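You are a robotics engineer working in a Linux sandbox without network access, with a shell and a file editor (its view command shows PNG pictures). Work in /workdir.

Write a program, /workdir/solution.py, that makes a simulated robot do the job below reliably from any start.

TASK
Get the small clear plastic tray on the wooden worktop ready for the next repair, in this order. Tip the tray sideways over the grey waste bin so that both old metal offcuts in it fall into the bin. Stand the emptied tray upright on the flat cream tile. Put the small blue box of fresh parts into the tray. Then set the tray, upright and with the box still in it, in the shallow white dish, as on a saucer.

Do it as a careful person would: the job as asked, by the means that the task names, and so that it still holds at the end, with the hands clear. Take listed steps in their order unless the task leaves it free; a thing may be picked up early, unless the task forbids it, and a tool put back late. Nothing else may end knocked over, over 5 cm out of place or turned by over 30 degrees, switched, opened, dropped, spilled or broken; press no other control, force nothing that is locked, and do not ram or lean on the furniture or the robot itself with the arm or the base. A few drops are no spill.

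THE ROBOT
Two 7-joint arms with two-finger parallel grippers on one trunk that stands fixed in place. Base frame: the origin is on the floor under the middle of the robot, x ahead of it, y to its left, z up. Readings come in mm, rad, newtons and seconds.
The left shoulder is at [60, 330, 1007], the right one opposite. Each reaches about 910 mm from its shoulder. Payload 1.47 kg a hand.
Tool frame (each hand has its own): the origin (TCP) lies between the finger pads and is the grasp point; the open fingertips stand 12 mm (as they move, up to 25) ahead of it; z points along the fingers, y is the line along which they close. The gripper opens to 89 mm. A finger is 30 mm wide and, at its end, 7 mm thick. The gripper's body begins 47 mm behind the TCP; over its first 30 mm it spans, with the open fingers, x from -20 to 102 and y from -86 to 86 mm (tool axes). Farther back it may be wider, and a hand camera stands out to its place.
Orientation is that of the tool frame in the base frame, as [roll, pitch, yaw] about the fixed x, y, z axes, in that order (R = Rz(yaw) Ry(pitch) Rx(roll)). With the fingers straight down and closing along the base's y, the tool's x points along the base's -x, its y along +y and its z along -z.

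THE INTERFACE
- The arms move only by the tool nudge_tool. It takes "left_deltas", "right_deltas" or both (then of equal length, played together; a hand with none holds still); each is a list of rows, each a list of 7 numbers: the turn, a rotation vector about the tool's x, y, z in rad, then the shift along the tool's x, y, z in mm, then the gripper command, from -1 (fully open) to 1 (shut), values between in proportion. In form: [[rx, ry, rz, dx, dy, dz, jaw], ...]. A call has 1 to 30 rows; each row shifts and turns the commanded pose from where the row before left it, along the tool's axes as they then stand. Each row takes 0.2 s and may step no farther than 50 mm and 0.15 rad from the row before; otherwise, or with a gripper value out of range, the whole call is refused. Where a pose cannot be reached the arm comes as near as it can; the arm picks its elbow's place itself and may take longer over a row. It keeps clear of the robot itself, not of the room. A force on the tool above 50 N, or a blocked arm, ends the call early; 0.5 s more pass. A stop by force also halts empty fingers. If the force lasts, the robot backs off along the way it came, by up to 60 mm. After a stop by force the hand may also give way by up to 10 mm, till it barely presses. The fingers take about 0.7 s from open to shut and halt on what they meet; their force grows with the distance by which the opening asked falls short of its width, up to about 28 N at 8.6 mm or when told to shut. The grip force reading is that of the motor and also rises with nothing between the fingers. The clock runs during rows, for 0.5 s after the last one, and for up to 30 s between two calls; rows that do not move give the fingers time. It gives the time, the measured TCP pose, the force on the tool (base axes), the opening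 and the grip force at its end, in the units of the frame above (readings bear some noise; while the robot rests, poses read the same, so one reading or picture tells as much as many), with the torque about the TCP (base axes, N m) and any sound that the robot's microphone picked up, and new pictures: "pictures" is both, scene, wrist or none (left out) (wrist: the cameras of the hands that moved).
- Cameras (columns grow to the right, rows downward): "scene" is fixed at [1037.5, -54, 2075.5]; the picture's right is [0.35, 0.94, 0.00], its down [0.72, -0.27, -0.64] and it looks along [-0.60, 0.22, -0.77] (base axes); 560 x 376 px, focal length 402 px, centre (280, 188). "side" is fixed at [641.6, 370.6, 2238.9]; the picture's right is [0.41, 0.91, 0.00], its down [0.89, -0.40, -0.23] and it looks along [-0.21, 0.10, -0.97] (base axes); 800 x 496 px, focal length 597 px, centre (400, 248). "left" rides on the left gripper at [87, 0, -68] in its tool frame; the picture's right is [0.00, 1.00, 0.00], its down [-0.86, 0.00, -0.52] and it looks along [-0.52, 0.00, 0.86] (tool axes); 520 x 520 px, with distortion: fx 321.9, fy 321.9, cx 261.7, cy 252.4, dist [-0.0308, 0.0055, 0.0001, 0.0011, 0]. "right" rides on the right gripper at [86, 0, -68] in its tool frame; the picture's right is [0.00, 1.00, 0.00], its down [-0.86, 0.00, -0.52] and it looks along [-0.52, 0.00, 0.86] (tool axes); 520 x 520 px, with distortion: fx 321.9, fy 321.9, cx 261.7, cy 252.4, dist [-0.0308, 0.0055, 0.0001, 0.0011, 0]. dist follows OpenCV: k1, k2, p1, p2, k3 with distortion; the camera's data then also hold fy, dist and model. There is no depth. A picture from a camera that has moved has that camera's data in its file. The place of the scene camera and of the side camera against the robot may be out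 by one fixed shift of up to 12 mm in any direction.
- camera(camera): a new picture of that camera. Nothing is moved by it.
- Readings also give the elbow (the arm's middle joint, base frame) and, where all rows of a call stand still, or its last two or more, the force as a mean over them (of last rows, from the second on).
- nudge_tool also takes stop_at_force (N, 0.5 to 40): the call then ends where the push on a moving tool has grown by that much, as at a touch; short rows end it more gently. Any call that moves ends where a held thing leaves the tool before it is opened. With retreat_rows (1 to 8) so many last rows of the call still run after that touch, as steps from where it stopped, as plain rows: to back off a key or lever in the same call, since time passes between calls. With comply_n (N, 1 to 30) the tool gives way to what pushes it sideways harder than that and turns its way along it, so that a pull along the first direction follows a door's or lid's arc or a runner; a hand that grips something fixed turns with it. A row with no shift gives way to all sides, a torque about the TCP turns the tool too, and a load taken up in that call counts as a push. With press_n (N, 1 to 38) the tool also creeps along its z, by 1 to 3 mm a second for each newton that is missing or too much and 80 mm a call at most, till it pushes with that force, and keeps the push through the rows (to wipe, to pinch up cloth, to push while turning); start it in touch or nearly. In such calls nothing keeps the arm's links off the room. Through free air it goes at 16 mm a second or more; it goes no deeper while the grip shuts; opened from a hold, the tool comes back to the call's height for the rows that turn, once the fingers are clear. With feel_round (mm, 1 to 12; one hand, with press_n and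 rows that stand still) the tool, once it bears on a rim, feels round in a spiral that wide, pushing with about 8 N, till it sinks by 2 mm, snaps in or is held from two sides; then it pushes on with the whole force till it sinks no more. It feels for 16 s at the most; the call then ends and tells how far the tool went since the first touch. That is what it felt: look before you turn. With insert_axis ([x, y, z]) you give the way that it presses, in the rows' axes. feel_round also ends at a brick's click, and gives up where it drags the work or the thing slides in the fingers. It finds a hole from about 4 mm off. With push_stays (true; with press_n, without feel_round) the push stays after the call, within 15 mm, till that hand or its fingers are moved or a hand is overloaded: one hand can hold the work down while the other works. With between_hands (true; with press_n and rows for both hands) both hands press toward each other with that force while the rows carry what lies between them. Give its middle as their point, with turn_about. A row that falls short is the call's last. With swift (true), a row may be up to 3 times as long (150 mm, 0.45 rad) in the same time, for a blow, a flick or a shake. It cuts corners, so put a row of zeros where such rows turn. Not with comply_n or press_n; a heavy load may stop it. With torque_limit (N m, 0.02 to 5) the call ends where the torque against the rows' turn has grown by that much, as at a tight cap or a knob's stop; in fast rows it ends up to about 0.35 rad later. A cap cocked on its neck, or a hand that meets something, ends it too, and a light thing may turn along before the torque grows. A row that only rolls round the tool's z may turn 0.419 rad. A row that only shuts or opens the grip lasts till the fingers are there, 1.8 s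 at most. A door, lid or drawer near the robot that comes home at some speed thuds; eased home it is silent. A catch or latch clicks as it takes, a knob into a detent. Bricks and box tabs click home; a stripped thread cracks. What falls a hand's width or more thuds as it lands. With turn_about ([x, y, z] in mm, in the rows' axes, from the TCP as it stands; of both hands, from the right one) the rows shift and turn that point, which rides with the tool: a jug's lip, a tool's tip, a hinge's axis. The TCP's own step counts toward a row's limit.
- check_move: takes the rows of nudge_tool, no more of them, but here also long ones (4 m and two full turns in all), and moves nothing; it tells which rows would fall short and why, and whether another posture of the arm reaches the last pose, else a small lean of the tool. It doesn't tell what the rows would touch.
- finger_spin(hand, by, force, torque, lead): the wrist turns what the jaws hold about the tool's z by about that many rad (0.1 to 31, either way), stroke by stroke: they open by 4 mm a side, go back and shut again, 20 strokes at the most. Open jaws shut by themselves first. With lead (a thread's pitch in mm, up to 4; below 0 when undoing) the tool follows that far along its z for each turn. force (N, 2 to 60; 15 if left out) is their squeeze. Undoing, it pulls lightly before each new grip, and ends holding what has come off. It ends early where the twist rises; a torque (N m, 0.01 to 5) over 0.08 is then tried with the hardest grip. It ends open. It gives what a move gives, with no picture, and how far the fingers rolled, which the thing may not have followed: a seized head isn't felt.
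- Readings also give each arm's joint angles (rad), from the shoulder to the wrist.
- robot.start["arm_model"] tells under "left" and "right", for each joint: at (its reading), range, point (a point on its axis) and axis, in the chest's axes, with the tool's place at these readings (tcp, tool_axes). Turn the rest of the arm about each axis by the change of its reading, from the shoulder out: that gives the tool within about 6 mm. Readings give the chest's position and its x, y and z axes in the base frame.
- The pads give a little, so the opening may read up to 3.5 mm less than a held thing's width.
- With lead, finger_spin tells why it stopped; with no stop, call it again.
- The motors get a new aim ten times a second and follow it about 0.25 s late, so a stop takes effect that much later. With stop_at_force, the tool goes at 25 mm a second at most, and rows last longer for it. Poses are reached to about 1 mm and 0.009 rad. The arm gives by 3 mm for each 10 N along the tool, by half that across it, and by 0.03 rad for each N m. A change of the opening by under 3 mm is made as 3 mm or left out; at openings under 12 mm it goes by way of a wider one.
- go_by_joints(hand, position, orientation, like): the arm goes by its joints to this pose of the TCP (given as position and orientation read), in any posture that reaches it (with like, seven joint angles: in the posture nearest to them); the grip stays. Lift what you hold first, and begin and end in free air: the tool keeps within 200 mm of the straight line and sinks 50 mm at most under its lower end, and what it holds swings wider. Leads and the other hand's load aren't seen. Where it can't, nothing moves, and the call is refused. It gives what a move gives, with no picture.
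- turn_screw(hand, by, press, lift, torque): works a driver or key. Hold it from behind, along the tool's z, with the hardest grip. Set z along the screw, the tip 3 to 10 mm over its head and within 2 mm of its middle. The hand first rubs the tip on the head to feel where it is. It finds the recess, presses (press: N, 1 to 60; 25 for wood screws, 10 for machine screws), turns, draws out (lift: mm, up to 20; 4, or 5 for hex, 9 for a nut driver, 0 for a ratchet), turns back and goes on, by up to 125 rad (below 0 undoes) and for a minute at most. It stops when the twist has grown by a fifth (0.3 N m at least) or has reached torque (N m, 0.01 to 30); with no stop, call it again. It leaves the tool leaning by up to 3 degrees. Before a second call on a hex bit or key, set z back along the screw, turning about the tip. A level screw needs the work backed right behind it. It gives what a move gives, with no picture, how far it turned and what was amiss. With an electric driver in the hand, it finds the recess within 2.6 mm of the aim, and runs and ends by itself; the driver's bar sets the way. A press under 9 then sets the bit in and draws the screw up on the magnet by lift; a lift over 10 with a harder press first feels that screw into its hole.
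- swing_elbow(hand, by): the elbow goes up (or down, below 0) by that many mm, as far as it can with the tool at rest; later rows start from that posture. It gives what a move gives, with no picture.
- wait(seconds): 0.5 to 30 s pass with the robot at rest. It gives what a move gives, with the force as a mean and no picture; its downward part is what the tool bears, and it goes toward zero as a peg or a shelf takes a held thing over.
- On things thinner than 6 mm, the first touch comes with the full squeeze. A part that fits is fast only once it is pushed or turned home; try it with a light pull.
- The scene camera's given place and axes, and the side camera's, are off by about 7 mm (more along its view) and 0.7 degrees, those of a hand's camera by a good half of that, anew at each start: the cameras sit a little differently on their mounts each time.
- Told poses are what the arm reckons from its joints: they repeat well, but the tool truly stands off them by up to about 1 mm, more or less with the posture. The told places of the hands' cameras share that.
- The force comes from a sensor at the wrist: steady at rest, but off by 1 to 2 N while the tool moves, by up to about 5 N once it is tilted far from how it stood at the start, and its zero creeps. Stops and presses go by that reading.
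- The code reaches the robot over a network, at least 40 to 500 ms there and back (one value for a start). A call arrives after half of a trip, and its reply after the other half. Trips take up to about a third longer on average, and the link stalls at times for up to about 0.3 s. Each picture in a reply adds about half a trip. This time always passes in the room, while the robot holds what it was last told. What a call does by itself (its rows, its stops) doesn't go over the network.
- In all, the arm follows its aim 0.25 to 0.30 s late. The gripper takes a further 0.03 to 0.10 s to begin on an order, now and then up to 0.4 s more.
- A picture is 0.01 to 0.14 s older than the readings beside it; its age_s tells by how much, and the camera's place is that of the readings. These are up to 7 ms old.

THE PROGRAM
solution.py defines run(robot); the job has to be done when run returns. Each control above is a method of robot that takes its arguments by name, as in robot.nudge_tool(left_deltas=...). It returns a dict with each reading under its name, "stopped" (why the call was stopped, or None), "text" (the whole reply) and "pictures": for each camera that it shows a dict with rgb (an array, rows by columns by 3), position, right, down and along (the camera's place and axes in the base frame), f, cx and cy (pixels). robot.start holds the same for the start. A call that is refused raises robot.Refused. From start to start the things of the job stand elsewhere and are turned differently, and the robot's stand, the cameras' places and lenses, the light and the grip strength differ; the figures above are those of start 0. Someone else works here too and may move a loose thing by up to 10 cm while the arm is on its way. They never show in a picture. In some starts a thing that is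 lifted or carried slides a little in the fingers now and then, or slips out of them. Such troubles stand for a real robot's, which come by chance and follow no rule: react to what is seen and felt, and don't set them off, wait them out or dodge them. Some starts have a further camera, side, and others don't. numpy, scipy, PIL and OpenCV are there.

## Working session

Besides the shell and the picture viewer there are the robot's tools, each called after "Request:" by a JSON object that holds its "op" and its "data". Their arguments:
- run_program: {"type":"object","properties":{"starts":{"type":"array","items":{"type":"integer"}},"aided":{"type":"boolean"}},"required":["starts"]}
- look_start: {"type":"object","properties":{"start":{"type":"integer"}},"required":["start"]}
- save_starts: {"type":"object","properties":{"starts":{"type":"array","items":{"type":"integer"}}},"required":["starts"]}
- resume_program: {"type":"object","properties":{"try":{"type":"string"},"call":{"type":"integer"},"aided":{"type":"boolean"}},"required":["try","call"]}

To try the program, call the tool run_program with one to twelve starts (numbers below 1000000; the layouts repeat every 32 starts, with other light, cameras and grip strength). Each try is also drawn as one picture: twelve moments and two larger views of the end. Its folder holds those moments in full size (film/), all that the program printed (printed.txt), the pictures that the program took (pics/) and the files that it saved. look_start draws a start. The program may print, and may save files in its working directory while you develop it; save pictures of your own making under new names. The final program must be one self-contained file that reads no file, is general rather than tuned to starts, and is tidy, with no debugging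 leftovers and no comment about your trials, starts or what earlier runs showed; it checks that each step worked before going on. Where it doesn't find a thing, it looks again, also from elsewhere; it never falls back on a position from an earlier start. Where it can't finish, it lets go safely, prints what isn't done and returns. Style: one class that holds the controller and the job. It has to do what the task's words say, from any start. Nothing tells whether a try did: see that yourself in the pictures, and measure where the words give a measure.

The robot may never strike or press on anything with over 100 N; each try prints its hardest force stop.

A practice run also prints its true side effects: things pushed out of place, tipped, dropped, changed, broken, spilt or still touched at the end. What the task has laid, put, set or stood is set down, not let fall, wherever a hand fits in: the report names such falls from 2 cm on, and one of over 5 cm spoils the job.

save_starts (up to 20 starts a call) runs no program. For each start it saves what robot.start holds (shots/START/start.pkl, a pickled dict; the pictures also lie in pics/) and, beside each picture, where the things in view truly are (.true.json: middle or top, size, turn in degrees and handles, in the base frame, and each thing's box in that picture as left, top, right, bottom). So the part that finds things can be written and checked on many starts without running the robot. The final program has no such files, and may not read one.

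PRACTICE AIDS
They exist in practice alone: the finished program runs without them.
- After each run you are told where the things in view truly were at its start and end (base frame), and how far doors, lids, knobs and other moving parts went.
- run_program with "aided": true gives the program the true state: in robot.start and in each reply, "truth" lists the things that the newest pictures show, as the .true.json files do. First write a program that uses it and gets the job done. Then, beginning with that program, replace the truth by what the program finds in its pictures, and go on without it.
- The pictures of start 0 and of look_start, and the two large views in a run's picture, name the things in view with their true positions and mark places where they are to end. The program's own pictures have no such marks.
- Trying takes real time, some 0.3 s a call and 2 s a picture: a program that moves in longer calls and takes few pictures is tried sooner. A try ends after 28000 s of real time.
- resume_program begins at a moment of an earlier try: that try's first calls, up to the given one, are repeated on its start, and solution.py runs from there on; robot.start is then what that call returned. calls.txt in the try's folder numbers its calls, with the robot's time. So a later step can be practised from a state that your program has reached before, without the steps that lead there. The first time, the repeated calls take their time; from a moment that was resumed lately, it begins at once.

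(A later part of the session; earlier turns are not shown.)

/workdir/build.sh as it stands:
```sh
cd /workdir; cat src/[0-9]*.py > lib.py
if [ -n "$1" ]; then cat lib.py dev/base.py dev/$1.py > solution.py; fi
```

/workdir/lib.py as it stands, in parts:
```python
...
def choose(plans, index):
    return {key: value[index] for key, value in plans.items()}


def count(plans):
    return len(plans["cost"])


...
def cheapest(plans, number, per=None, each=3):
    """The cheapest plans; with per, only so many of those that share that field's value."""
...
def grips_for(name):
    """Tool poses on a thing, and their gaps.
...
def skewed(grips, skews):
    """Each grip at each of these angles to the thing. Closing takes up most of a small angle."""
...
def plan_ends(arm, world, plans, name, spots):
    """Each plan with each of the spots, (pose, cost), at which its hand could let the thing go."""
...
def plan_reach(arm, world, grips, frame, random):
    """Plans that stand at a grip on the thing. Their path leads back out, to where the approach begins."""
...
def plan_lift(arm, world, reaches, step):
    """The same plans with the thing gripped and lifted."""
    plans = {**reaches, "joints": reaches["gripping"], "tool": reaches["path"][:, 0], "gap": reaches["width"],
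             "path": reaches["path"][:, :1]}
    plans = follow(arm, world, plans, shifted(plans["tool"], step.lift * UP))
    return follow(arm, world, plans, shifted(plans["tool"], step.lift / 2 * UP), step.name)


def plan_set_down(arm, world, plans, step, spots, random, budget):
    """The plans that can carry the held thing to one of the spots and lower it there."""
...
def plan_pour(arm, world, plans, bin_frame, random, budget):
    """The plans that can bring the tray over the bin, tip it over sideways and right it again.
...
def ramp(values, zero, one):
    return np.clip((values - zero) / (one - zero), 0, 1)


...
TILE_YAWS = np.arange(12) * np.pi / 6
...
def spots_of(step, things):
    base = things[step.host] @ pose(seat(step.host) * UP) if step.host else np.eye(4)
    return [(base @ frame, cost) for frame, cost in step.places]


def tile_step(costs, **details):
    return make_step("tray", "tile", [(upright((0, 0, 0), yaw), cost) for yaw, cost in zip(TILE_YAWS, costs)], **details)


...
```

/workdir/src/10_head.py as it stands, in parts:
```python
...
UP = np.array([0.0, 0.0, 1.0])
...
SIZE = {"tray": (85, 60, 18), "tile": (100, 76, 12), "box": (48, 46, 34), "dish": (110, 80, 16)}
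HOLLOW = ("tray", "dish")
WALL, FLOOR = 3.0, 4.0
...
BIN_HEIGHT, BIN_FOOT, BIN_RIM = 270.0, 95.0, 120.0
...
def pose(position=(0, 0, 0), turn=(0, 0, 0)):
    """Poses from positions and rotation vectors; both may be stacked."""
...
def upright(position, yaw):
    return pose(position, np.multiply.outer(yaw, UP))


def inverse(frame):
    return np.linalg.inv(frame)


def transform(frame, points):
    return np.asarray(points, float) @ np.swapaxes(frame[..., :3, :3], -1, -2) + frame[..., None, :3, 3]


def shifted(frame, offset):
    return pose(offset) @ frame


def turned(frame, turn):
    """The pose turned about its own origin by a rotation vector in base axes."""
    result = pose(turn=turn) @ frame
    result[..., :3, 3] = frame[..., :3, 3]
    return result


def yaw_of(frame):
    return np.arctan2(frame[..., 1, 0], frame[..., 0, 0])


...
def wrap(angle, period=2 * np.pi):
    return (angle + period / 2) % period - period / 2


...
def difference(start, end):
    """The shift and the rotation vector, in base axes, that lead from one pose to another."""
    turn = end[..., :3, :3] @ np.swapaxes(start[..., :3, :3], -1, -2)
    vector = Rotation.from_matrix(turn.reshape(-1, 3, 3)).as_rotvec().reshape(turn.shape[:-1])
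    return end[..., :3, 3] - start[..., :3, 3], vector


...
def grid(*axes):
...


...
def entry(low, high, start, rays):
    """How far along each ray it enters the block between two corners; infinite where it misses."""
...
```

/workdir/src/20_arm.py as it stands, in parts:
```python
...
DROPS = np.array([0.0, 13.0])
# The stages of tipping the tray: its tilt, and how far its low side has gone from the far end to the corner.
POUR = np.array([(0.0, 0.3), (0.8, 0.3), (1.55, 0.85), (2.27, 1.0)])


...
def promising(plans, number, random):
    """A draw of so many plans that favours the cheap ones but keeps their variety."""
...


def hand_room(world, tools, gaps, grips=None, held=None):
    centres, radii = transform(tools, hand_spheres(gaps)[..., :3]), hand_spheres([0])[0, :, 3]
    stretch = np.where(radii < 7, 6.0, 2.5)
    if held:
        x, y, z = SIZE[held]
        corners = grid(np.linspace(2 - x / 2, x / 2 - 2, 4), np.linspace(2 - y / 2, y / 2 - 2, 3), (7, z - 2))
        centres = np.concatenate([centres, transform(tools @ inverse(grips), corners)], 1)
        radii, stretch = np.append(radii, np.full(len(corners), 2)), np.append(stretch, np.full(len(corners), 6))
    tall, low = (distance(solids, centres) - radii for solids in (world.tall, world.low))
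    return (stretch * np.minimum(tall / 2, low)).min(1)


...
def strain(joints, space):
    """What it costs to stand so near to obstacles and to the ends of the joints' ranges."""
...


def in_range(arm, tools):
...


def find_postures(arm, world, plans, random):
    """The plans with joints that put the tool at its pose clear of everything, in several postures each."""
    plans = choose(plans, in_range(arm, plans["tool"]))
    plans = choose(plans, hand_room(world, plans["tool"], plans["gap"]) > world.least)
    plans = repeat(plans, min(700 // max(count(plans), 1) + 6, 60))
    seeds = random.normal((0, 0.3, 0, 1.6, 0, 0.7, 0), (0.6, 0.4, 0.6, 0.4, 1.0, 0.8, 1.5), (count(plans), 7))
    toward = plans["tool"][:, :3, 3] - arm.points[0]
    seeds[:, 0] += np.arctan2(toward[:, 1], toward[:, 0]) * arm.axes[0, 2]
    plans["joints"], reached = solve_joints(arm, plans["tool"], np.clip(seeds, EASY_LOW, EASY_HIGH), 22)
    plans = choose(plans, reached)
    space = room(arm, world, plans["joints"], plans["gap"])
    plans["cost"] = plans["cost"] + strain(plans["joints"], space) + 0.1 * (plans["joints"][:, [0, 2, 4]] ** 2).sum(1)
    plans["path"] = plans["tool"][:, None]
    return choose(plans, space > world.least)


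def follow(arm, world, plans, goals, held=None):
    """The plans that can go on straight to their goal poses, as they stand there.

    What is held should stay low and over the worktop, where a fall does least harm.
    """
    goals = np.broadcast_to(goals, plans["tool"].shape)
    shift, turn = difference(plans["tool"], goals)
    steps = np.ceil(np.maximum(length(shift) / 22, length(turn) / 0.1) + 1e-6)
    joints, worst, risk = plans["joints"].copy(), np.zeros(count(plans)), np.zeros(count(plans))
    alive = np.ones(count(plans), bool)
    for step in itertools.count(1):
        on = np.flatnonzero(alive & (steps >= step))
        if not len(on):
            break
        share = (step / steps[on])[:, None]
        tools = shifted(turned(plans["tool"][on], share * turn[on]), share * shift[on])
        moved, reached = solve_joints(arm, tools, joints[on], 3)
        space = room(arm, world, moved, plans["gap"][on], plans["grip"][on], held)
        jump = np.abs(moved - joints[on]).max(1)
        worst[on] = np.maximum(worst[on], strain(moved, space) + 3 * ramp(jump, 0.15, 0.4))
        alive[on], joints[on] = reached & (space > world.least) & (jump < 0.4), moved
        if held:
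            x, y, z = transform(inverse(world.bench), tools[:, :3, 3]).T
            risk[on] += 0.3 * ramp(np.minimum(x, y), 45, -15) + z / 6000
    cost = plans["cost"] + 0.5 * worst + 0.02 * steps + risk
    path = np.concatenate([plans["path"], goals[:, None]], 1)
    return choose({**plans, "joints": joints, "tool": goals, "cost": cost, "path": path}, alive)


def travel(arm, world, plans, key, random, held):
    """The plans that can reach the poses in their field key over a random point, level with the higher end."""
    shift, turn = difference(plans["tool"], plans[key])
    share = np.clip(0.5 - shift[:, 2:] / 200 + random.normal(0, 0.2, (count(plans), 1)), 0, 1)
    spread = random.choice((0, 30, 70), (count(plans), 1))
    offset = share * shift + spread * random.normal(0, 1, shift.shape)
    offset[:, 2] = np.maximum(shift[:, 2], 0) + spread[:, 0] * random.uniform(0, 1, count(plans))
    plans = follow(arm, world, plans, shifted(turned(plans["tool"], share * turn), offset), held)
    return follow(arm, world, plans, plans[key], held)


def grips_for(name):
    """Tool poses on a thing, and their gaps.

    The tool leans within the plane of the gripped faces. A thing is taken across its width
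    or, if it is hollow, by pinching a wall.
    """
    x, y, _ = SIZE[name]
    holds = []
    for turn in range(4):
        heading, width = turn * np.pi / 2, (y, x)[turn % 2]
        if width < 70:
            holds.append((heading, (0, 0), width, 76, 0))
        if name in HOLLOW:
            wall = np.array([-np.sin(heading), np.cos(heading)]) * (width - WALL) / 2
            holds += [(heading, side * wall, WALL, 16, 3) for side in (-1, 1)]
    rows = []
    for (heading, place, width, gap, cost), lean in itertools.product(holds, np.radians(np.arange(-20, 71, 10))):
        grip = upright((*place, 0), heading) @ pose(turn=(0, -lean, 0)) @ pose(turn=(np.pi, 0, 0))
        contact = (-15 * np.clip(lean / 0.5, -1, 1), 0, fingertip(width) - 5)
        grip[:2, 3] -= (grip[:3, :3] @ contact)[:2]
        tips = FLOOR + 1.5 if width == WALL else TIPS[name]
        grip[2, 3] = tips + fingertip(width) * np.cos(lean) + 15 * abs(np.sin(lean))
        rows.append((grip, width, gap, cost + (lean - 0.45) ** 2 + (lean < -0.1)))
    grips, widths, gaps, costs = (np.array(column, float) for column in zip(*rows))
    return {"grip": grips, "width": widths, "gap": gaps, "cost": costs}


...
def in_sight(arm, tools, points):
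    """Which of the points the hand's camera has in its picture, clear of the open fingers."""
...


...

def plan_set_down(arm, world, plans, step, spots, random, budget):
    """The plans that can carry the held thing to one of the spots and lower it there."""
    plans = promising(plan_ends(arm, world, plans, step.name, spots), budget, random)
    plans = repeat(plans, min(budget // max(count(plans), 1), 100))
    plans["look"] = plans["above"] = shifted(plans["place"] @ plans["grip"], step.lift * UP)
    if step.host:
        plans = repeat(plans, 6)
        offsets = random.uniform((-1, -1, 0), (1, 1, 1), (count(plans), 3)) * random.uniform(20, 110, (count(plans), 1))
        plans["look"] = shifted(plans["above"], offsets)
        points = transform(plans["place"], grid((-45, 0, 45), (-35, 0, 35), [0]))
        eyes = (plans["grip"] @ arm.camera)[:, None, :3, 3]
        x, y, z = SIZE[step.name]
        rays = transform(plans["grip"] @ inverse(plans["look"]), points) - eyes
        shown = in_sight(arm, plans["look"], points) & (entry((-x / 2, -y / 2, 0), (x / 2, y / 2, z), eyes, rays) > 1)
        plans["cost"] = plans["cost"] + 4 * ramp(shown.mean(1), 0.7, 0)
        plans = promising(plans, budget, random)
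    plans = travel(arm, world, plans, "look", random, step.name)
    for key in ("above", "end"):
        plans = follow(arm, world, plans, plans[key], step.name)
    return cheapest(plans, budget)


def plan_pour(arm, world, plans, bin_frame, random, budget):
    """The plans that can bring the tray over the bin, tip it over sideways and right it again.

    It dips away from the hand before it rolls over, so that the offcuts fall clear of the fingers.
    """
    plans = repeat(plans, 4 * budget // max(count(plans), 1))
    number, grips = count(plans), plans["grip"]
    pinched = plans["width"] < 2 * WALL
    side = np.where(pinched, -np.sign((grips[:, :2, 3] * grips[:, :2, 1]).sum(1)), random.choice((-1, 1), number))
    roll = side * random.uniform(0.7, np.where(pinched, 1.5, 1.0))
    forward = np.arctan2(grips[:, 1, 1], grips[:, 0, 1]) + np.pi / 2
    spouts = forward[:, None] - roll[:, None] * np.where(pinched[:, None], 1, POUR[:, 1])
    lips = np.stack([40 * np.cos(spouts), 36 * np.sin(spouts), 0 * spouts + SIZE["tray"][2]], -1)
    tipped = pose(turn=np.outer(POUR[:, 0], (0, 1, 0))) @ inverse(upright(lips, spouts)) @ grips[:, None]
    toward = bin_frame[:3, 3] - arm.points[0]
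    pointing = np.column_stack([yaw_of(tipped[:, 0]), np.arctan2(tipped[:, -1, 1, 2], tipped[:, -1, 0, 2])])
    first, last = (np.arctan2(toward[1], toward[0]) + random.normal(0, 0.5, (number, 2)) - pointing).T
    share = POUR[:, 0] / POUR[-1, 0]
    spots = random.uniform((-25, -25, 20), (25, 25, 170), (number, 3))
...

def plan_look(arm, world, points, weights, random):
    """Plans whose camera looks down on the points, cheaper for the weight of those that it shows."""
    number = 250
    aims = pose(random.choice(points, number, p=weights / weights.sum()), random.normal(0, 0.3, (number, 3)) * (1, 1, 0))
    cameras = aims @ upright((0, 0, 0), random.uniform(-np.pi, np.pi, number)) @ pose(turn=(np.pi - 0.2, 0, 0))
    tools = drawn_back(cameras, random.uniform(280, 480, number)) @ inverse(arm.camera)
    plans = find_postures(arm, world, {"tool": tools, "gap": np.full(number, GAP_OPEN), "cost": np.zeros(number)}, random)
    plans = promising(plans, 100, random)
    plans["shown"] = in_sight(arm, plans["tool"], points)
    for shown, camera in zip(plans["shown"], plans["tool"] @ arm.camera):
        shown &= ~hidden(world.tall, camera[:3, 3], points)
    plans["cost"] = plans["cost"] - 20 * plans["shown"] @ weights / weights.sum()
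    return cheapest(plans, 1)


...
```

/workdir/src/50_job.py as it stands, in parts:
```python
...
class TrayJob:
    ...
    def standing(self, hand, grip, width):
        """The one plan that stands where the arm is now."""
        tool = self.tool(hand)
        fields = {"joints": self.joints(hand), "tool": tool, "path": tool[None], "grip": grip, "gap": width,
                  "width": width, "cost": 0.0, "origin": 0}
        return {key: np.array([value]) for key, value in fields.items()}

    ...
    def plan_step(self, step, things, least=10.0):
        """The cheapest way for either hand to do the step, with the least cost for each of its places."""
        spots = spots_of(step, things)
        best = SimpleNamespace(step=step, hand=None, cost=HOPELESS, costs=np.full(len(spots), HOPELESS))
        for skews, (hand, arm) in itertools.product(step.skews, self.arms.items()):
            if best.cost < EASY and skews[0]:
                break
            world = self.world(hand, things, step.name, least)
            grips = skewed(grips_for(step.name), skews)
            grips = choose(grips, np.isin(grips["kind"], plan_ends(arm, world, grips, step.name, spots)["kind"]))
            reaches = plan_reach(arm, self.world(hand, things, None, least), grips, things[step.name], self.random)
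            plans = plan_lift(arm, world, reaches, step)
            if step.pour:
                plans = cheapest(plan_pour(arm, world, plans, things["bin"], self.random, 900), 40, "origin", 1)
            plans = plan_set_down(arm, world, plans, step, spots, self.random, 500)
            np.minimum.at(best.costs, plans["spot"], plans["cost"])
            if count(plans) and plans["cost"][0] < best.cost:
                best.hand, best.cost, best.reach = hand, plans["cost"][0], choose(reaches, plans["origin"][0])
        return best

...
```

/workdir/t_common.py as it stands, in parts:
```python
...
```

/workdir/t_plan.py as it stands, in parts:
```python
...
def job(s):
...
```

```bash
cd /workdir; sort -n /tmp/a.txt /tmp/b.txt
```

```text
 0 dish>- l w3 l50 c8.2 | tray>- l w60 l50 c12.3 | tray>tile l w60 l60 c12.3 | box>tray l w48 l40 c2.3 | tray>dish l w60 l40 c3.7 |  140s
 1 dish>- r w3 l40 c10.0 | tray>tile r w3 l60 c17.7 | box>tray r w48 l40 c1.0 | tray>dish r w60 l40 c5.5 |  61s
 2 tray>tile r w3 l60 c16.6 | box>tray r w46 l50 c1.8 | tray>dish r w3 l40 c6.0 |  58s
 3 tray>tile r w60 l60 c14.1 | box>tray r w46 l20 c1.6 | tray>dish r w3 l40 c5.6 |  122s
 4 tray>- l w3 l40 c17.7 | tray>tile l w60 l40 c12.6 | box>tray l w46 l30 c3.8 | tray>dish l w60 l40 c4.3 |  49s
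 5 tray>- r w60 l30 c14.9 | tray>tile r w3 l50 c14.5 | box>tray r w48 l40 c0.9 | tray>dish r w60 l40 c3.9 |  81s
 6 dish>- r w3 l40 c8.2 | tray>tile r w3 l50 c13.7 | box>tray r w46 l50 c0.7 | tray>dish r w60 l50 c4.2 |  240s
 7 dish>- r w3 l50 c8.2 | tray>tile r w3 l60 c14.9 | box>tray r w46 l50 c1.5 | tray>dish r w60 l50 c5.1 |  128s
 9 tray>tile r w3 l60 c13.0 | box>tray r w48 l30 c1.4 | tray>dish r w60 l50 c4.9 |  105s
```

```bash
cd /workdir; export OMP_NUM_THREADS=1 OPENBLAS_NUM_THREADS=1; cat > t_dbg.py <<'E'
from t_plan import *
np.set_printoptions(suppress=True,linewidth=200,precision=1)
for s in [int(a) for a in sys.argv[1:]]:
    j=job(s); step=tile_step(0*TILE_YAWS,pour=True); things=j.things; spots=spots_of(step,things)
    for hand,arm in j.arms.items():
        t=time.time(); out=[]
        def rep(n,p):
            out.append(f"{n} {count(p)} "+' '.join(f"w{w:.0f}:{p['cost'][p['width']==w].min():.1f}" for w in np.unique(p['width']))+f' ({time.time()-t:.1f}s)')
        world=j.world(hand,things,'tray'); g=skewed(grips_for('tray'),(0.,))
        g=choose(g,np.isin(g['kind'],plan_ends(arm,world,g,'tray',spots)['kind'])); rep('grips',g)
        r=plan_reach(arm,j.world(hand,things),g,things['tray'],j.random); rep('reach',r)
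        p=plan_lift(arm,world,r,step); rep('lift',p)
        p=plan_pour(arm,world,p,things['bin'],j.random,900); rep('pour',p)
        if count(p): out.append(str((p['pour'][:5,-1,2,3]-1165)))
        p=plan_set_down(arm,world,cheapest(p,40,'origin',1),step,spots,j.random,500); rep('set',p)
        print(s,hand[0],' | '.join(out))
E
python t_dbg.py 3 5 9 6
```

```text
3 l grips 30 w3:3.2 w60:0.2 (0.0s) | reach 72 w3:4.1 (0.1s) | lift 72 w3:4.5 (0.1s) | pour 124 w3:12.3 (0.9s) | [ 90.9 145.4 120.  135.7 177.7] | set 0  (1.1s)
3 r grips 100 w3:3.0 w60:0.0 (0.0s) | reach 150 w3:3.4 w60:-0.5 (0.2s) | lift 150 w3:3.5 w60:-0.4 (0.2s) | pour 73 w3:12.8 w60:9.4 (1.0s) | [97.2 91.4 84.9 81.  84.6] | set 244 w3:15.7 w60:14.6 (1.5s)
5 l grips 70 w3:3.0 w60:0.0 (0.0s) | reach 0  (0.0s) | lift 0  (0.0s) | pour 0  (0.0s) | set 0  (0.0s)
5 r grips 100 w3:3.0 w60:0.0 (0.0s) | reach 120 w3:3.4 w60:-0.4 (0.1s) | lift 120 w3:3.5 w60:-0.3 (0.2s) | pour 26 w3:12.8 w60:13.1 (1.0s) | [108.4  85.9 103.   95.  126.4] | set 238 w3:15.2 w60:19.3 (1.4s)
9 l grips 30 w3:3.2 w60:0.2 (0.0s) | reach 84 w3:3.7 (0.1s) | lift 76 w3:4.0 (0.1s) | pour 213 w3:12.7 (1.2s) | [ 73.7 104.6 138.3  82.1  95.8] | set 0  (1.4s)
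9 r grips 96 w3:3.0 w60:0.0 (0.0s) | reach 144 w3:3.4 w60:-0.5 (0.1s) | lift 144 w3:3.5 w60:-0.4 (0.2s) | pour 45 w3:12.2 (1.1s) | [ 83.  122.8 135.4 150.3 152.9] | set 217 w3:14.4 (1.5s)
6 l grips 30 w3:3.2 w60:0.2 (0.0s) | reach 24 w3:4.3 (0.0s) | lift 23 w3:4.8 (0.0s) | pour 37 w3:15.5 (0.5s) | [100.5 150.4 185.4 171.7 159.7] | set 24 w3:22.2 (0.8s)
6 r grips 100 w3:3.0 w60:0.0 (0.0s) | reach 136 w3:3.4 w60:-0.5 (0.1s) | lift 136 w3:3.5 w60:-0.4 (0.2s) | pour 40 w3:11.7 (0.9s) | [119.5 110.5 180.  157.9 115.7] | set 225 w3:14.0 (1.3s)
```

```bash
cd /workdir; export OMP_NUM_THREADS=1 OPENBLAS_NUM_THREADS=1; python - <<'E'
p='/workdir/src/20_arm.py'; s=open(p).read()
s=s.replace('''# The stages of tipping the tray: its tilt, and how far its low side has gone from the far end to the corner.
POUR = np.array([(0.0, 0.3), (0.8, 0.3), (1.55, 0.85), (2.27, 1.0)])
''','''POUR_TILTS = np.radians((0, 45, 90, 130))
''')
s=s.replace('''def hand_room(''','''def refine(attempt, plans, knobs, random, budget):
    """The cheapest results of attempt(plans), which reads so many numbers from -1 to 1 in their field "knobs".

    The knobs are set at random first, and then to values near those that did well.
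    """
    sources = np.resize(np.argsort(plans["cost"]), 2 * budget * bool(count(plans)))
    settings, best = random.uniform(-1, 1, (len(sources), knobs)), None
    for spread in (0.3, 0.15, None):
        results = attempt({**choose(plans, sources), "knobs": settings, "source": sources})
        best = results if best is None else {key: np.concatenate([best[key], results[key]]) for key in best}
        best = cheapest(best, budget, "source")
        if not spread or not count(best):
            return best
        parents = np.resize(np.arange(min(count(best), 25)), budget // 2)
        sources = best["source"][parents]
        settings = np.clip(best["knobs"][parents] + random.normal(0, spread, (len(parents), knobs)), -1, 1)


def hand_room(''')
s=s.replace('''    plans["cost"] = plans["cost"] + strain(plans["joints"], space) + 0.1 * (plans["joints"][:, [0, 2, 4]] ** 2).sum(1)
''','''    plans["worst"] = strain(plans["joints"], space)
    plans["cost"] = plans["cost"] + plans["worst"] + 0.1 * (plans["joints"][:, [0, 2, 4]] ** 2).sum(1)
''')
s=s.replace('''    cost = plans["cost"] + 0.5 * worst + 0.02 * steps + risk
''','''    cost = plans["cost"] + np.maximum(worst - plans["worst"], 0) + 0.1 * worst + 0.02 * steps + risk
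    worst = np.maximum(worst, plans["worst"])
''')
s=s.replace('''"tool": goals, "cost": cost, "path": path}''','''"tool": goals, "cost": cost, "worst": worst, "path": path}''')
s=s.replace("risk[on] += 0.3 * ramp(np.minimum(x, y), 45, -15) + z / 6000","risk[on] += 0.25 * ramp(np.minimum(x, y), 45, -15)")
s=s.replace("What is held should stay low and over the worktop","What is held should stay over the worktop")
a=s.index("def travel("); b=s.index("def grips_for(")
s=s[:a]+'''def travel(arm, world, plans, key, held):
    """The plans that can reach the poses in their field key, over a point that their first four knobs set."""
    shift, turn = difference(plans["tool"], plans[key])
    knobs = plans["knobs"]
    share = np.clip(0.5 - shift[:, 2:] / 400 + 0.5 * knobs[:, :1], 0, 1)
    offset = share * shift + 110 * knobs[:, 1:4] * np.abs(knobs[:, 1:4])
    offset[:, 2] = np.maximum(offset[:, 2] + np.maximum(shift[:, 2], 0), 2 * np.minimum(shift[:, 2], 0)) / 2 + np.maximum(shift[:, 2], 0) * (1 - share[:, 0]) / 2
    plans = follow(arm, world, plans, shifted(turned(plans["tool"], share * turn), offset), held)
    return follow(arm, world, plans, plans[key], held)


'''+s[b:]
s=s.replace('''    offset[:, 2] = np.maximum(offset[:, 2] + np.maximum(shift[:, 2], 0), 2 * np.minimum(shift[:, 2], 0)) / 2 + np.maximum(shift[:, 2], 0) * (1 - share[:, 0]) / 2
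''','''    offset[:, 2] = np.maximum(shift[:, 2], 0) + 70 * knobs[:, 3] ** 3
''')
s=s.replace("holds.append((heading, (0, 0), width, 76, 0))","holds.append((heading, (width - 46) * np.array([-np.cos(heading), -np.sin(heading)]) * (name in HOLLOW), width, 76, 0))")
a=s.index("def plan_set_down("); b=s.index("def plan_look(")
s=s[:a]+'''def plan_set_down(arm, world, plans, step, spots, random, budget):
    """The plans that can carry the held thing to one of the spots and lower it there.

    They pause on the way, where the thing leaves the camera a view of its place.
    """
    def attempt(plans):
        plans["look"] = plans["above"] = shifted(plans["place"] @ plans["grip"], step.lift * UP)
        if step.host:
            plans["look"] = shifted(plans["above"], (plans["knobs"][:, 4:] + UP) * (80, 80, 50))
            points = transform(plans["place"], grid((-45, 0, 45), (-35, 0, 35), [0]))
            eyes = (plans["grip"] @ arm.camera)[:, None, :3, 3]
            rays = transform(plans["grip"] @ inverse(plans["look"]), points) - eyes
            covered = entry((-x / 2, -y / 2, 0), (x / 2, y / 2, z), eyes, rays) < 1
            plans["cost"] = plans["cost"] + 4 * ramp((in_sight(arm, plans["look"], points) & ~covered).mean(1), 0.6, 0)
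        plans = travel(arm, world, choose(plans, in_range(arm, plans["look"])), "look", step.name)
        for key in ("above", "end"):
            plans = follow(arm, world, plans, plans[key], step.name)
        return plans

    x, y, z = SIZE[step.name]
    return refine(attempt, promising(plan_ends(arm, world, plans, step.name, spots), 2 * budget, random), 7, random, budget)


def plan_pour(arm, world, plans, bin_frame, random, budget):
    """The plans that can bring the tray over the bin, tip it over sideways and right it again.

    Held across its width, it tips toward a corner away from the hand, so that the offcuts fall
    clear of the fingers.
    """
    def attempt(plans):
        grips, pinched = plans["grip"], plans["width"] < 2 * WALL
        roll, first, last, x, y, rise, lift = plans["knobs"][:, 4:].T
        side = np.where(pinched, -np.sign((grips[:, :2, 3] * grips[:, :2, 1]).sum(1)), np.sign(roll))
        spout = np.arctan2(grips[:, 1, 1], grips[:, 0, 1]) + np.pi / 2 - side * (0.7 + np.abs(roll) * (0.3 + 0.6 * pinched))
        lips = np.column_stack([40 * np.cos(spout), 36 * np.sin(spout), 0 * spout + SIZE["tray"][2]])
        tipped = pose(turn=np.outer(POUR_TILTS, (0, 1, 0))) @ (inverse(upright(lips, spout)) @ grips)[:, None]
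        first = bearing + 1.1 * first - yaw_of(tipped[:, 0])
        last = bearing + 1.1 * last - np.arctan2(tipped[:, -1, 1, 2], tipped[:, -1, 0, 2])
        share = POUR_TILTS / POUR_TILTS[-1]
        heights = BIN_HEIGHT + np.outer(65 + 30 * lift, 1 - share) + np.outer(90 + 80 * rise, share)
        places = bin_frame[:3, 3] + 25 * np.column_stack([x, y, 0 * x])[:, None] + heights[..., None] * UP
        plans["pour"] = upright(places, first[:, None] + np.outer(wrap(last - first), share)) @ tipped
        plans["level"], full = plans["pour"][:, 0], plans["pour"][:, -1]
        plans["cost"] = plans["cost"] + rise + 0.3 * np.hypot(x, y)
        plans = choose(plans, in_range(arm, plans["level"]) & in_range(arm, full))
        plans = choose(plans, hand_room(world, plans["pour"][:, -1], plans["gap"], plans["grip"], "tray") > 2 * world.least)
        plans = travel(arm, world, plans, "level", "tray")
        for stage in (1, 2, 3, 2, 1, 0):
            plans = follow(arm, world, plans, plans["pour"][:, stage], "tray")
        return plans

    bearing = np.arctan2(*(bin_frame[:3, 3] - arm.points[0])[1::-1])
    return refine(attempt, plans, 11, random, budget)


'''+s[b:]
open(p,'w').write(s)
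p='/workdir/src/50_job.py'; s=open(p).read()
s=s.replace('"cost": 0.0, "origin": 0}','"cost": 0.0, "worst": 0.0, "origin": 0}')
s=s.replace("self.random, 900), 40","self.random, 600), 20").replace("spots, self.random, 500)","spots, self.random, 200)")
open(p,'w').write(s)
E
sh build.sh; sed -i 's/j.random,900/j.random,600/; s/j.random,500/j.random,200/; s/cheapest(p,40/cheapest(p,20/' t_dbg.py; python t_dbg.py 3 5 9 6 0 1 2
```

```text
3 l grips 32 w3:3.2 w60:0.1 (0.0s) | reach 72 w3:3.7 (0.1s) | lift 72 w3:4.0 (0.1s) | pour 107 w3:5.6 (1.9s) | [ 85.8 105.9  87.1 114.4 103.9] | set 0  (2.0s)
3 r grips 100 w3:3.0 w60:0.0 (0.0s) | reach 150 w3:3.4 w60:-0.5 (0.2s) | lift 150 w3:3.4 w60:-0.5 (0.2s) | pour 67 w3:6.7 w60:1.7 (1.7s) | [125.3 123.4 122.3 159.1 161.5] | set 200 w60:2.8 (2.4s)
5 l grips 68 w3:3.0 w60:0.0 (0.0s) | reach 0  (0.0s) | lift 0  (0.0s) | pour 0  (0.0s) | set 0  (0.0s)
5 r grips 100 w3:3.0 w60:0.0 (0.0s) | reach 129 w3:3.4 w60:-0.5 (0.1s) | lift 129 w3:3.4 w60:-0.5 (0.2s) | pour 77 w3:6.3 w60:1.9 (2.1s) | [149.4 147.7 141.1 149.1 132.8] | set 199 w60:3.4 (2.7s)
9 l grips 30 w3:3.2 w60:0.2 (0.0s) | reach 84 w3:3.6 (0.1s) | lift 76 w3:3.8 (0.1s) | pour 121 w3:5.1 (1.9s) | [ 84.   60.   96.8 115.8  91.7] | set 0  (2.0s)
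9 r grips 96 w3:3.0 w60:0.0 (0.0s) | reach 139 w3:3.4 w60:-0.5 (0.1s) | lift 139 w3:3.5 w60:-0.5 (0.2s) | pour 47 w3:5.5 w60:2.0 (1.6s) | [ 98.6 106.2 118.9  94.6 135.7] | set 128 w3:6.2 w60:2.8 (2.1s)
6 l grips 32 w3:3.2 w60:0.1 (0.0s) | reach 24 w3:3.9 (0.0s) | lift 23 w3:4.0 (0.0s) | pour 47 w3:5.9 (1.3s) | [ 92.6 150.9 100.4 136.4  93.9] | set 33 w3:9.2 (1.8s)
6 r grips 100 w3:3.0 w60:0.0 (0.0s) | reach 124 w3:3.4 w60:-0.5 (0.1s) | lift 124 w3:3.5 w60:-0.5 (0.2s) | pour 69 w3:5.2 w60:1.7 (1.8s) | [138.6 101.2 100.9 115.1 106.3] | set 200 w3:7.4 w60:2.7 (2.4s)
0 l grips 100 w3:3.0 w60:0.0 (0.0s) | reach 149 w3:3.3 w60:-0.5 (0.2s) | lift 148 w3:3.4 w60:-0.5 (0.2s) | pour 58 w3:5.0 w60:1.5 (2.0s) | [ 85.5  74.   84.9 141.9 195.5] | set 86 w3:5.9 w60:2.5 (2.6s)
0 r grips 0  (0.0s) | reach 0  (0.0s) | lift 0  (0.0s) | pour 0  (0.0s) | set 0  (0.0s)
1 l grips 14 w3:3.4 w60:0.4 (0.0s) | reach 31 w3:3.8 (0.0s) | lift 31 w3:4.0 (0.0s) | pour 0  (0.2s) | set 0  (0.2s)
1 r grips 98 w3:3.0 w60:0.0 (0.0s) | reach 115 w3:3.4 (0.1s) | lift 114 w3:3.5 (0.1s) | pour 24 w3:5.0 (1.3s) | [ 93.8 121.6 102.9  87.2 123.5] | set 86 w3:5.7 (1.9s)
2 l grips 0  (0.0s) | reach 0  (0.0s) | lift 0  (0.0s) | pour 0  (0.0s) | set 0  (0.0s)
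2 r grips 86 w3:3.0 w60:0.0 (0.0s) | reach 45 w3:4.2 (0.1s) | lift 33 w3:4.6 (0.1s) | pour 67 w3:5.9 (1.5s) | [52.8 62.8 68.  74.8 72.9] | set 179 w3:6.7 (2.2s)
```

```bash
cd /workdir; sh build.sh aid; python -c "import solution"
```

```text
(no output)
```

Request:
{"op": "run_program", "data": {"starts": [0,2,5,6,7,9,10,11,12,13], "aided": true}}

```text
start 0: the program ran to its end; ended at 190 s after 126 calls; force stops 0; side effects: none; picture: runs/013_start0/film.png
truly, at the start (base frame, mm): screw tray middle [559.0, 433.0, 904.0], turned 21.0 degrees; waste bin middle [336.0, 547.0, 1030.0], turned 87.0 degrees; ceramic soldering tile middle [717.0, 443.0, 901.0], turned 22.0 degrees; motors box middle [515.0, 553.0, 912.0], turned 137.0 degrees; screw tray top [559.0, 433.0, 899.0], turned 21.0 degrees; parts dish middle [763.0, 570.0, 903.0], turned 90.0 degrees
truly, at the end (base frame, mm): screw tray middle [725.0, 570.0, 908.0], turned -17.0 degrees; waste bin middle [336.0, 547.0, 1030.0], turned 87.0 degrees; ceramic soldering tile middle [717.0, 443.0, 901.0], turned 22.0 degrees; motors box middle [729.0, 580.0, 920.0], turned 73.0 degrees; screw tray top [725.0, 570.0, 903.0], turned -17.0 degrees; parts dish middle [726.0, 571.0, 903.0], turned 73.0 degrees
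truly, parts that move: cameras drawer slides from 0 (shut) to 130 (open) mm: 0 at the start, 0 to 0 on the way, 0 at the end; kitchen scale tare button slides from 0 (shut) to 2 (open) mm: -0 at the start, -0 to -0 on the way, -0 at the end; motors drawer slides from 0 (shut) to 130 (open) mm: 0 at the start, 0 to 0 on the way, 0 at the end; shields drawer slides from 0 (shut) to 130 (open) mm: 0 at the start, 0 to 0 on the way, 0 at the end; grey cupboard drawer slides from 0 (shut) to 475 (open) mm: 0 at the start, 0 to 0 on the way, 0 at the end; top grey drawer unit drawer slides from 0 (shut) to 475 (open) mm: 0 at the start, 0 to 0 on the way, 0 at the end; second grey drawer unit drawer slides from 0 (shut) to 475 (open) mm: 0 at the start, 0 to 0 on the way, 0 at the end
The job is done.

start 2: the program ran to its end; ended at 160 s after 103 calls; force stops 0; side effects: none; picture: runs/013_start2/film.png
truly, at the start (base frame, mm): screw tray middle [906.0, -142.0, 904.0], turned 64.0 degrees; waste bin middle [518.0, 39.0, 1030.0], turned 55.0 degrees; ceramic soldering tile middle [799.0, -307.0, 901.0], turned 67.0 degrees; motors box middle [627.0, -139.0, 912.0], turned 153.0 degrees; screw tray top [906.0, -142.0, 899.0], turned 64.0 degrees; parts dish middle [789.0, -52.0, 903.0], turned -35.0 degrees; masking tape middle [731.0, 259.0, 907.0], turned 45.0 degrees
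truly, at the end (base frame, mm): screw tray middle [784.0, -49.0, 908.0], turned -126.0 degrees; waste bin middle [518.0, 39.0, 1030.0], turned 55.0 degrees; ceramic soldering tile middle [799.0, -307.0, 901.0], turned 67.0 degrees; motors box middle [777.0, -42.0, 920.0], turned -127.0 degrees; screw tray top [784.0, -49.0, 903.0], turned -126.0 degrees; parts dish middle [789.0, -52.0, 903.0], turned -35.0 degrees; masking tape middle [731.0, 259.0, 907.0], turned 45.0 degrees
truly, parts that move: cameras drawer slides from 0 (shut) to 130 (open) mm: 0 at the start, 0 to 0 on the way, 0 at the end; kitchen scale tare button slides from 0 (shut) to 2 (open) mm: -0 at the start, -0 to -0 on the way, -0 at the end; motors drawer slides from 0 (shut) to 130 (open) mm: 0 at the start, 0 to 0 on the way, 0 at the end; shields drawer slides from 0 (shut) to 130 (open) mm: 0 at the start, 0 to 0 on the way, 0 at the end; boards drawer slides from 0 (shut) to 130 (open) mm: 0 at the start, 0 to 0 on the way, 0 at the end; grey cupboard drawer slides from 0 (shut) to 475 (open) mm: 0 at the start, 0 to 0 on the way, 0 at the end; picks drawer slides from 0 (shut) to 130 (open) mm: 0 at the start, 0 to 0 on the way, 0 at the end; tested drawer slides from 0 (shut) to 130 (open) mm: 0 at the start, 0 to 0 on the way, 0 at the end
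The job is done.

start 5: the program ran to its end; ended at 148 s after 104 calls; force stops 0; side effects: none; picture: runs/013_start5/film.png
truly, at the start (base frame, mm): screw tray middle [751.0, -249.0, 904.0], turned -31.0 degrees; waste bin middle [540.0, 96.0, 1030.0], turned 45.0 degrees; ceramic soldering tile middle [642.0, -184.0, 901.0], turned 178.0 degrees; motors box middle [664.0, -47.0, 912.0], turned -83.0 degrees; screw tray top [751.0, -249.0, 899.0], turned -31.0 degrees; parts dish middle [863.0, -193.0, 903.0], turned -25.0 degrees; masking tape middle [724.0, 266.0, 907.0], turned 45.0 degrees
truly, at the end (base frame, mm): screw tray middle [862.0, -191.0, 908.0], turned -116.0 degrees; waste bin middle [540.0, 96.0, 1030.0], turned 45.0 degrees; ceramic soldering tile middle [642.0, -184.0, 901.0], turned 178.0 degrees; motors box middle [862.0, -190.0, 920.0], turned -116.0 degrees; screw tray top [862.0, -191.0, 903.0], turned -116.0 degrees; parts dish middle [864.0, -193.0, 903.0], turned -25.0 degrees; masking tape middle [724.0, 266.0, 907.0], turned 45.0 degrees
truly, parts that move: cameras drawer slides from 0 (shut) to 130 (open) mm: 0 at the start, 0 to 0 on the way, 0 at the end; motors drawer slides from 0 (shut) to 130 (open) mm: 0 at the start, 0 to 0 on the way, 0 at the end; kitchen scale tare button slides from 0 (shut) to 2 (open) mm: -0 at the start, -0 to -0 on the way, -0 at the end; shields drawer slides from 0 (shut) to 130 (open) mm: 0 at the start, 0 to 0 on the way, 0 at the end; boards drawer slides from 0 (shut) to 130 (open) mm: 0 at the start, 0 to 0 on the way, 0 at the end; picks drawer slides from 0 (shut) to 130 (open) mm: 0 at the start, 0 to 0 on the way, 0 at the end; grey cupboard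 drawer slides from 0 (shut) to 475 (open) mm: 0 at the start, 0 to 0 on the way, 0 at the end; tested drawer slides from 0 (shut) to 130 (open) mm: 0 at the start, 0 to 0 on the way, 0 at the end
The job is done.

start 6: the program ran to its end; ended at 172 s after 133 calls; force stops 0; side effects: none; picture: runs/013_start6/film.png
truly, at the start (base frame, mm): screw tray middle [670.0, -146.0, 904.0], turned -32.0 degrees; waste bin middle [538.0, 108.0, 1030.0], turned -155.0 degrees; ceramic soldering tile middle [726.0, -245.0, 901.0], turned -155.0 degrees; motors box middle [798.0, -35.0, 912.0], turned -29.0 degrees; screw tray top [670.0, -146.0, 899.0], turned -32.0 degrees; parts dish middle [867.0, -132.0, 903.0], turned 45.0 degrees; cable box middle [831.0, 244.0, 1337.0], turned -42.0 degrees
truly, at the end (base frame, mm): screw tray middle [833.0, -139.0, 908.0], turned -64.0 degrees; waste bin middle [538.0, 108.0, 1030.0], turned -155.0 degrees; ceramic soldering tile middle [726.0, -245.0, 901.0], turned -155.0 degrees; motors box middle [823.0, -143.0, 920.0], turned -64.0 degrees; screw tray top [833.0, -139.0, 903.0], turned -64.0 degrees; parts dish middle [833.0, -139.0, 903.0], turned 26.0 degrees; cable box middle [831.0, 244.0, 1337.0], turned -42.0 degrees
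truly, parts that move: cameras drawer slides from 0 (shut) to 130 (open) mm: 0 at the start, 0 to 0 on the way, 0 at the end; motors drawer slides from 0 (shut) to 130 (open) mm: 0 at the start, 0 to 0 on the way, 0 at the end; kitchen scale tare button slides from 0 (shut) to 2 (open) mm: -0 at the start, -0 to -0 on the way, -0 at the end; boards drawer slides from 0 (shut) to 130 (open) mm: 0 at the start, 0 to 0 on the way, 0 at the end; shields drawer slides from 0 (shut) to 130 (open) mm: 0 at the start, 0 to 0 on the way, 0 at the end; picks drawer slides from 0 (shut) to 130 (open) mm: 0 at the start, 0 to 0 on the way, 0 at the end; tested drawer slides from 0 (shut) to 130 (open) mm: 0 at the start, 0 to 0 on the way, 0 at the end; grey cupboard drawer slides from 0 (shut) to 475 (open) mm: 0 at the start, 0 to 0 on the way, 0 at the end
The job is done.

start 7: the program ran to its end; ended at 204 s after 120 calls; force stops 0; side effects: none; picture: runs/013_start7/film.png
truly, at the start (base frame, mm): screw tray middle [622.0, -170.0, 904.0], turned 99.0 degrees; waste bin middle [515.0, 12.0, 1030.0], turned 130.0 degrees; metal offcut middle [636.0, -168.0, 900.0], turned 99.0 degrees; ceramic soldering tile middle [794.0, -308.0, 901.0], turned -73.0 degrees; motors box middle [775.0, -57.0, 912.0], turned 136.0 degrees; screw tray top [622.0, -170.0, 899.0], turned 99.0 degrees; parts dish middle [907.0, -172.0, 903.0], turned 45.0 degrees
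truly, at the end (base frame, mm): screw tray middle [885.0, -157.0, 908.0], turned 115.0 degrees; waste bin middle [515.0, 12.0, 1030.0], turned 130.0 degrees; ceramic soldering tile middle [794.0, -308.0, 901.0], turned -73.0 degrees; motors box middle [884.0, -157.0, 920.0], turned 114.0 degrees; screw tray top [885.0, -157.0, 903.0], turned 115.0 degrees; parts dish middle [886.0, -156.0, 903.0], turned 25.0 degrees
truly, parts that move: cameras drawer slides from 0 (shut) to 130 (open) mm: 0 at the start, 0 to 0 on the way, 0 at the end; motors drawer slides from 0 (shut) to 130 (open) mm: 0 at the start, 0 to 0 on the way, 0 at the end; kitchen scale tare button slides from 0 (shut) to 2 (open) mm: -0 at the start, -0 to -0 on the way, -0 at the end; shields drawer slides from 0 (shut) to 130 (open) mm: 0 at the start, 0 to 0 on the way, 0 at the end; picks drawer slides from 0 (shut) to 130 (open) mm: 0 at the start, 0 to 0 on the way, 0 at the end; boards drawer slides from 0 (shut) to 130 (open) mm: 0 at the start, 0 to 0 on the way, 0 at the end; tested drawer slides from 0 (shut) to 130 (open) mm: 0 at the start, 0 to 0 on the way, 0 at the end; grey cupboard drawer slides from 0 (shut) to 475 (open) mm: 0 at the start, 0 to 0 on the way, 0 at the end
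The job is done.

start 9: the program ran to its end; ended at 173 s after 106 calls; force stops 0; side effects: screw tray tipped; parts dish tipped; boxed motors tipped; parts dish was pushed out of place; screw tray is still touched; parts dish is still touched; picture: runs/013_start9/film.png
truly, at the start (base frame, mm): screw tray middle [630.0, -156.0, 904.0], turned -33.0 degrees; waste bin middle [602.0, 95.0, 1030.0], turned -48.0 degrees; metal offcut middle [622.0, -169.0, 900.0], turned -33.0 degrees; ceramic soldering tile middle [774.0, -218.0, 901.0], turned -86.0 degrees; motors box middle [735.0, -61.0, 912.0], turned 68.0 degrees; screw tray top [630.0, -156.0, 899.0], turned -33.0 degrees; parts dish middle [886.0, -95.0, 903.0], turned -178.0 degrees; cable box middle [831.0, 244.0, 1337.0], turned -42.0 degrees
truly, at the end (base frame, mm): screw tray middle [328.0, -330.0, 1197.0], turned 90.0 degrees; waste bin middle [602.0, 95.0, 1030.0], turned -48.0 degrees; ceramic soldering tile middle [774.0, -218.0, 901.0], turned -86.0 degrees; motors box middle [308.0, -334.0, 1196.0], turned 90.0 degrees; screw tray top [331.0, -330.0, 1193.0], turned 90.0 degrees; parts dish middle [338.0, -330.0, 1200.0], turned -1.0 degrees; cable box middle [831.0, 244.0, 1337.0], turned -42.0 degrees
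truly, parts that move: cameras drawer slides from 0 (shut) to 130 (open) mm: 0 at the start, 0 to 0 on the way, 0 at the end; motors drawer slides from 0 (shut) to 130 (open) mm: 0 at the start, 0 to 0 on the way, 0 at the end; grey cupboard drawer slides from 0 (shut) to 475 (open) mm: 0 at the start, 0 to 0 on the way, 0 at the end; shields drawer slides from 0 (shut) to 130 (open) mm: 0 at the start, 0 to 0 on the way, 0 at the end; kitchen scale tare button slides from 0 (shut) to 2 (open) mm: -0 at the start, -0 to -0 on the way, -0 at the end; picks drawer slides from 0 (shut) to 130 (open) mm: 0 at the start, 0 to 0 on the way, 0 at the end; tested drawer slides from 0 (shut) to 130 (open) mm: 0 at the start, 0 to 0 on the way, 0 at the end; boards drawer slides from 0 (shut) to 130 (open) mm: 0 at the start, 0 to 0 on the way, 0 at the end
The job is done.

start 10: the program ran to its end; ended at 180 s after 105 calls; force stops 0; side effects: none; picture: runs/013_start10/film.png
truly, at the start (base frame, mm): screw tray middle [629.0, -72.0, 904.0], turned 87.0 degrees; waste bin middle [540.0, 152.0, 1030.0], turned -47.0 degrees; ceramic soldering tile middle [718.0, -207.0, 901.0], turned -40.0 degrees; motors box middle [690.0, 40.0, 912.0], turned 51.0 degrees; screw tray top [629.0, -72.0, 899.0], turned 87.0 degrees; parts dish middle [842.0, -91.0, 903.0], turned -60.0 degrees
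truly, at the end (base frame, mm): screw tray middle [838.0, -83.0, 908.0], turned 30.0 degrees; waste bin middle [540.0, 152.0, 1030.0], turned -47.0 degrees; ceramic soldering tile middle [718.0, -207.0, 901.0], turned -40.0 degrees; motors box middle [833.0, -73.0, 920.0], turned 31.0 degrees; screw tray top [838.0, -83.0, 903.0], turned 30.0 degrees; parts dish middle [842.0, -91.0, 903.0], turned -60.0 degrees
truly, parts that move: cameras drawer slides from 0 (shut) to 130 (open) mm: 0 at the start, 0 to 0 on the way, 0 at the end; motors drawer slides from 0 (shut) to 130 (open) mm: 0 at the start, 0 to 0 on the way, 0 at the end; boards drawer slides from 0 (shut) to 130 (open) mm: 0 at the start, 0 to 0 on the way, 0 at the end; shields drawer slides from 0 (shut) to 130 (open) mm: 0 at the start, 0 to 0 on the way, 0 at the end; picks drawer slides from 0 (shut) to 130 (open) mm: 0 at the start, 0 to 0 on the way, 0 at the end; tested drawer slides from 0 (shut) to 130 (open) mm: 0 at the start, 0 to 0 on the way, 0 at the end; kitchen scale tare button slides from 0 (shut) to 2 (open) mm: -0 at the start, -0 to -0 on the way, -0 at the end; cells drawer slides from 0 (shut) to 130 (open) mm: 0 at the start, 0 to 0 on the way, 0 at the end
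The job is done.

start 11: the program ran to its end; ended at 140 s after 103 calls; force stops 0; side effects: none; picture: runs/013_start11/film.png
truly, at the start (base frame, mm): screw tray middle [684.0, -125.0, 904.0], turned -124.0 degrees; waste bin middle [580.0, 119.0, 1030.0], turned 143.0 degrees; ceramic soldering tile middle [722.0, -251.0, 901.0], turned 142.0 degrees; motors box middle [718.0, 1.0, 912.0], turned 57.0 degrees; screw tray top [684.0, -125.0, 899.0], turned -124.0 degrees; parts dish middle [872.0, -84.0, 903.0], turned 28.0 degrees
truly, at the end (base frame, mm): screw tray middle [872.0, -85.0, 908.0], turned -62.0 degrees; waste bin middle [580.0, 119.0, 1030.0], turned 143.0 degrees; ceramic soldering tile middle [722.0, -251.0, 901.0], turned 142.0 degrees; motors box middle [880.0, -81.0, 920.0], turned 117.0 degrees; screw tray top [872.0, -85.0, 903.0], turned -62.0 degrees; parts dish middle [871.0, -85.0, 903.0], turned 28.0 degrees
truly, parts that move: cameras drawer slides from 0 (shut) to 130 (open) mm: 0 at the start, 0 to 0 on the way, 0 at the end; motors drawer slides from 0 (shut) to 130 (open) mm: 0 at the start, 0 to 0 on the way, 0 at the end; shields drawer slides from 0 (shut) to 130 (open) mm: 0 at the start, 0 to 0 on the way, 0 at the end; kitchen scale tare button slides from 0 (shut) to 2 (open) mm: -0 at the start, -0 to -0 on the way, -0 at the end; grey cupboard drawer slides from 0 (shut) to 475 (open) mm: 0 at the start, 0 to 0 on the way, 0 at the end; boards drawer slides from 0 (shut) to 130 (open) mm: 0 at the start, 0 to 0 on the way, 0 at the end; picks drawer slides from 0 (shut) to 130 (open) mm: 0 at the start, 0 to 0 on the way, 0 at the end; tested drawer slides from 0 (shut) to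 130 (open) mm: 0 at the start, 0 to 0 on the way, 0 at the end
The job is done.

start 12: the program ran to its end; ended at 174 s after 104 calls; force stops 0; side effects: none; picture: runs/013_start12/film.png
truly, at the start (base frame, mm): screw tray middle [710.0, -1.0, 904.0], turned 100.0 degrees; waste bin middle [539.0, 132.0, 1030.0], turned -37.0 degrees; ceramic soldering tile middle [720.0, -173.0, 901.0], turned 163.0 degrees; motors box middle [781.0, -62.0, 912.0], turned 150.0 degrees; screw tray top [710.0, -1.0, 899.0], turned 100.0 degrees; parts dish middle [877.0, -124.0, 903.0], turned -42.0 degrees
truly, at the end (base frame, mm): screw tray middle [876.0, -122.0, 908.0], turned 48.0 degrees; waste bin middle [539.0, 132.0, 1030.0], turned -37.0 degrees; ceramic soldering tile middle [720.0, -172.0, 901.0], turned 163.0 degrees; motors box middle [884.0, -127.0, 920.0], turned 49.0 degrees; screw tray top [876.0, -122.0, 903.0], turned 48.0 degrees; parts dish middle [877.0, -124.0, 903.0], turned -42.0 degrees
truly, parts that move: cameras drawer slides from 0 (shut) to 130 (open) mm: 0 at the start, 0 to 0 on the way, 0 at the end; motors drawer slides from 0 (shut) to 130 (open) mm: 0 at the start, 0 to 0 on the way, 0 at the end; shields drawer slides from 0 (shut) to 130 (open) mm: 0 at the start, 0 to 0 on the way, 0 at the end; kitchen scale tare button slides from 0 (shut) to 2 (open) mm: -0 at the start, -0 to -0 on the way, -0 at the end; grey cupboard drawer slides from 0 (shut) to 475 (open) mm: 0 at the start, 0 to 0 on the way, 0 at the end; boards drawer slides from 0 (shut) to 130 (open) mm: 0 at the start, 0 to 0 on the way, 0 at the end; picks drawer slides from 0 (shut) to 130 (open) mm: 0 at the start, 0 to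 0 on the way, 0 at the end; tested drawer slides from 0 (shut) to 130 (open) mm: 0 at the start, 0 to 0 on the way, 0 at the end
The job is done.

start 13: the program ran to its end; ended at 178 s after 113 calls; force stops 0; side effects: none; picture: runs/013_start13/film.png
truly, at the start (base frame, mm): screw tray middle [741.0, -66.0, 904.0], turned -39.0 degrees; waste bin middle [498.0, 88.0, 1030.0], turned -55.0 degrees; ceramic soldering tile middle [646.0, -167.0, 901.0], turned 4.0 degrees; motors box middle [731.0, 58.0, 912.0], turned -144.0 degrees; screw tray top [741.0, -66.0, 899.0], turned -39.0 degrees; parts dish middle [847.0, -132.0, 903.0], turned -173.0 degrees
truly, at the end (base frame, mm): screw tray middle [847.0, -132.0, 908.0], turned -83.0 degrees; waste bin middle [498.0, 88.0, 1030.0], turned -55.0 degrees; ceramic soldering tile middle [646.0, -167.0, 901.0], turned 4.0 degrees; motors box middle [836.0, -135.0, 920.0], turned -82.0 degrees; screw tray top [847.0, -132.0, 903.0], turned -83.0 degrees; parts dish middle [847.0, -132.0, 903.0], turned -173.0 degrees
truly, parts that move: cameras drawer slides from 0 (shut) to 130 (open) mm: 0 at the start, 0 to 0 on the way, 0 at the end; kitchen scale tare button slides from 0 (shut) to 2 (open) mm: -0 at the start, -0 to -0 on the way, -0 at the end; motors drawer slides from 0 (shut) to 130 (open) mm: 0 at the start, 0 to 0 on the way, 0 at the end; grey cupboard drawer slides from 0 (shut) to 475 (open) mm: 0 at the start, 0 to 0 on the way, 0 at the end; shields drawer slides from 0 (shut) to 130 (open) mm: 0 at the start, 0 to 0 on the way, 0 at the end; boards drawer slides from 0 (shut) to 130 (open) mm: 0 at the start, 0 to 0 on the way, 0 at the end; picks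 drawer slides from 0 (shut) to 130 (open) mm: 0 at the start, 0 to 0 on the way, 0 at the end; tested drawer slides from 0 (shut) to 130 (open) mm: 0 at the start, 0 to 0 on the way, 0 at the end
The job is done.
```

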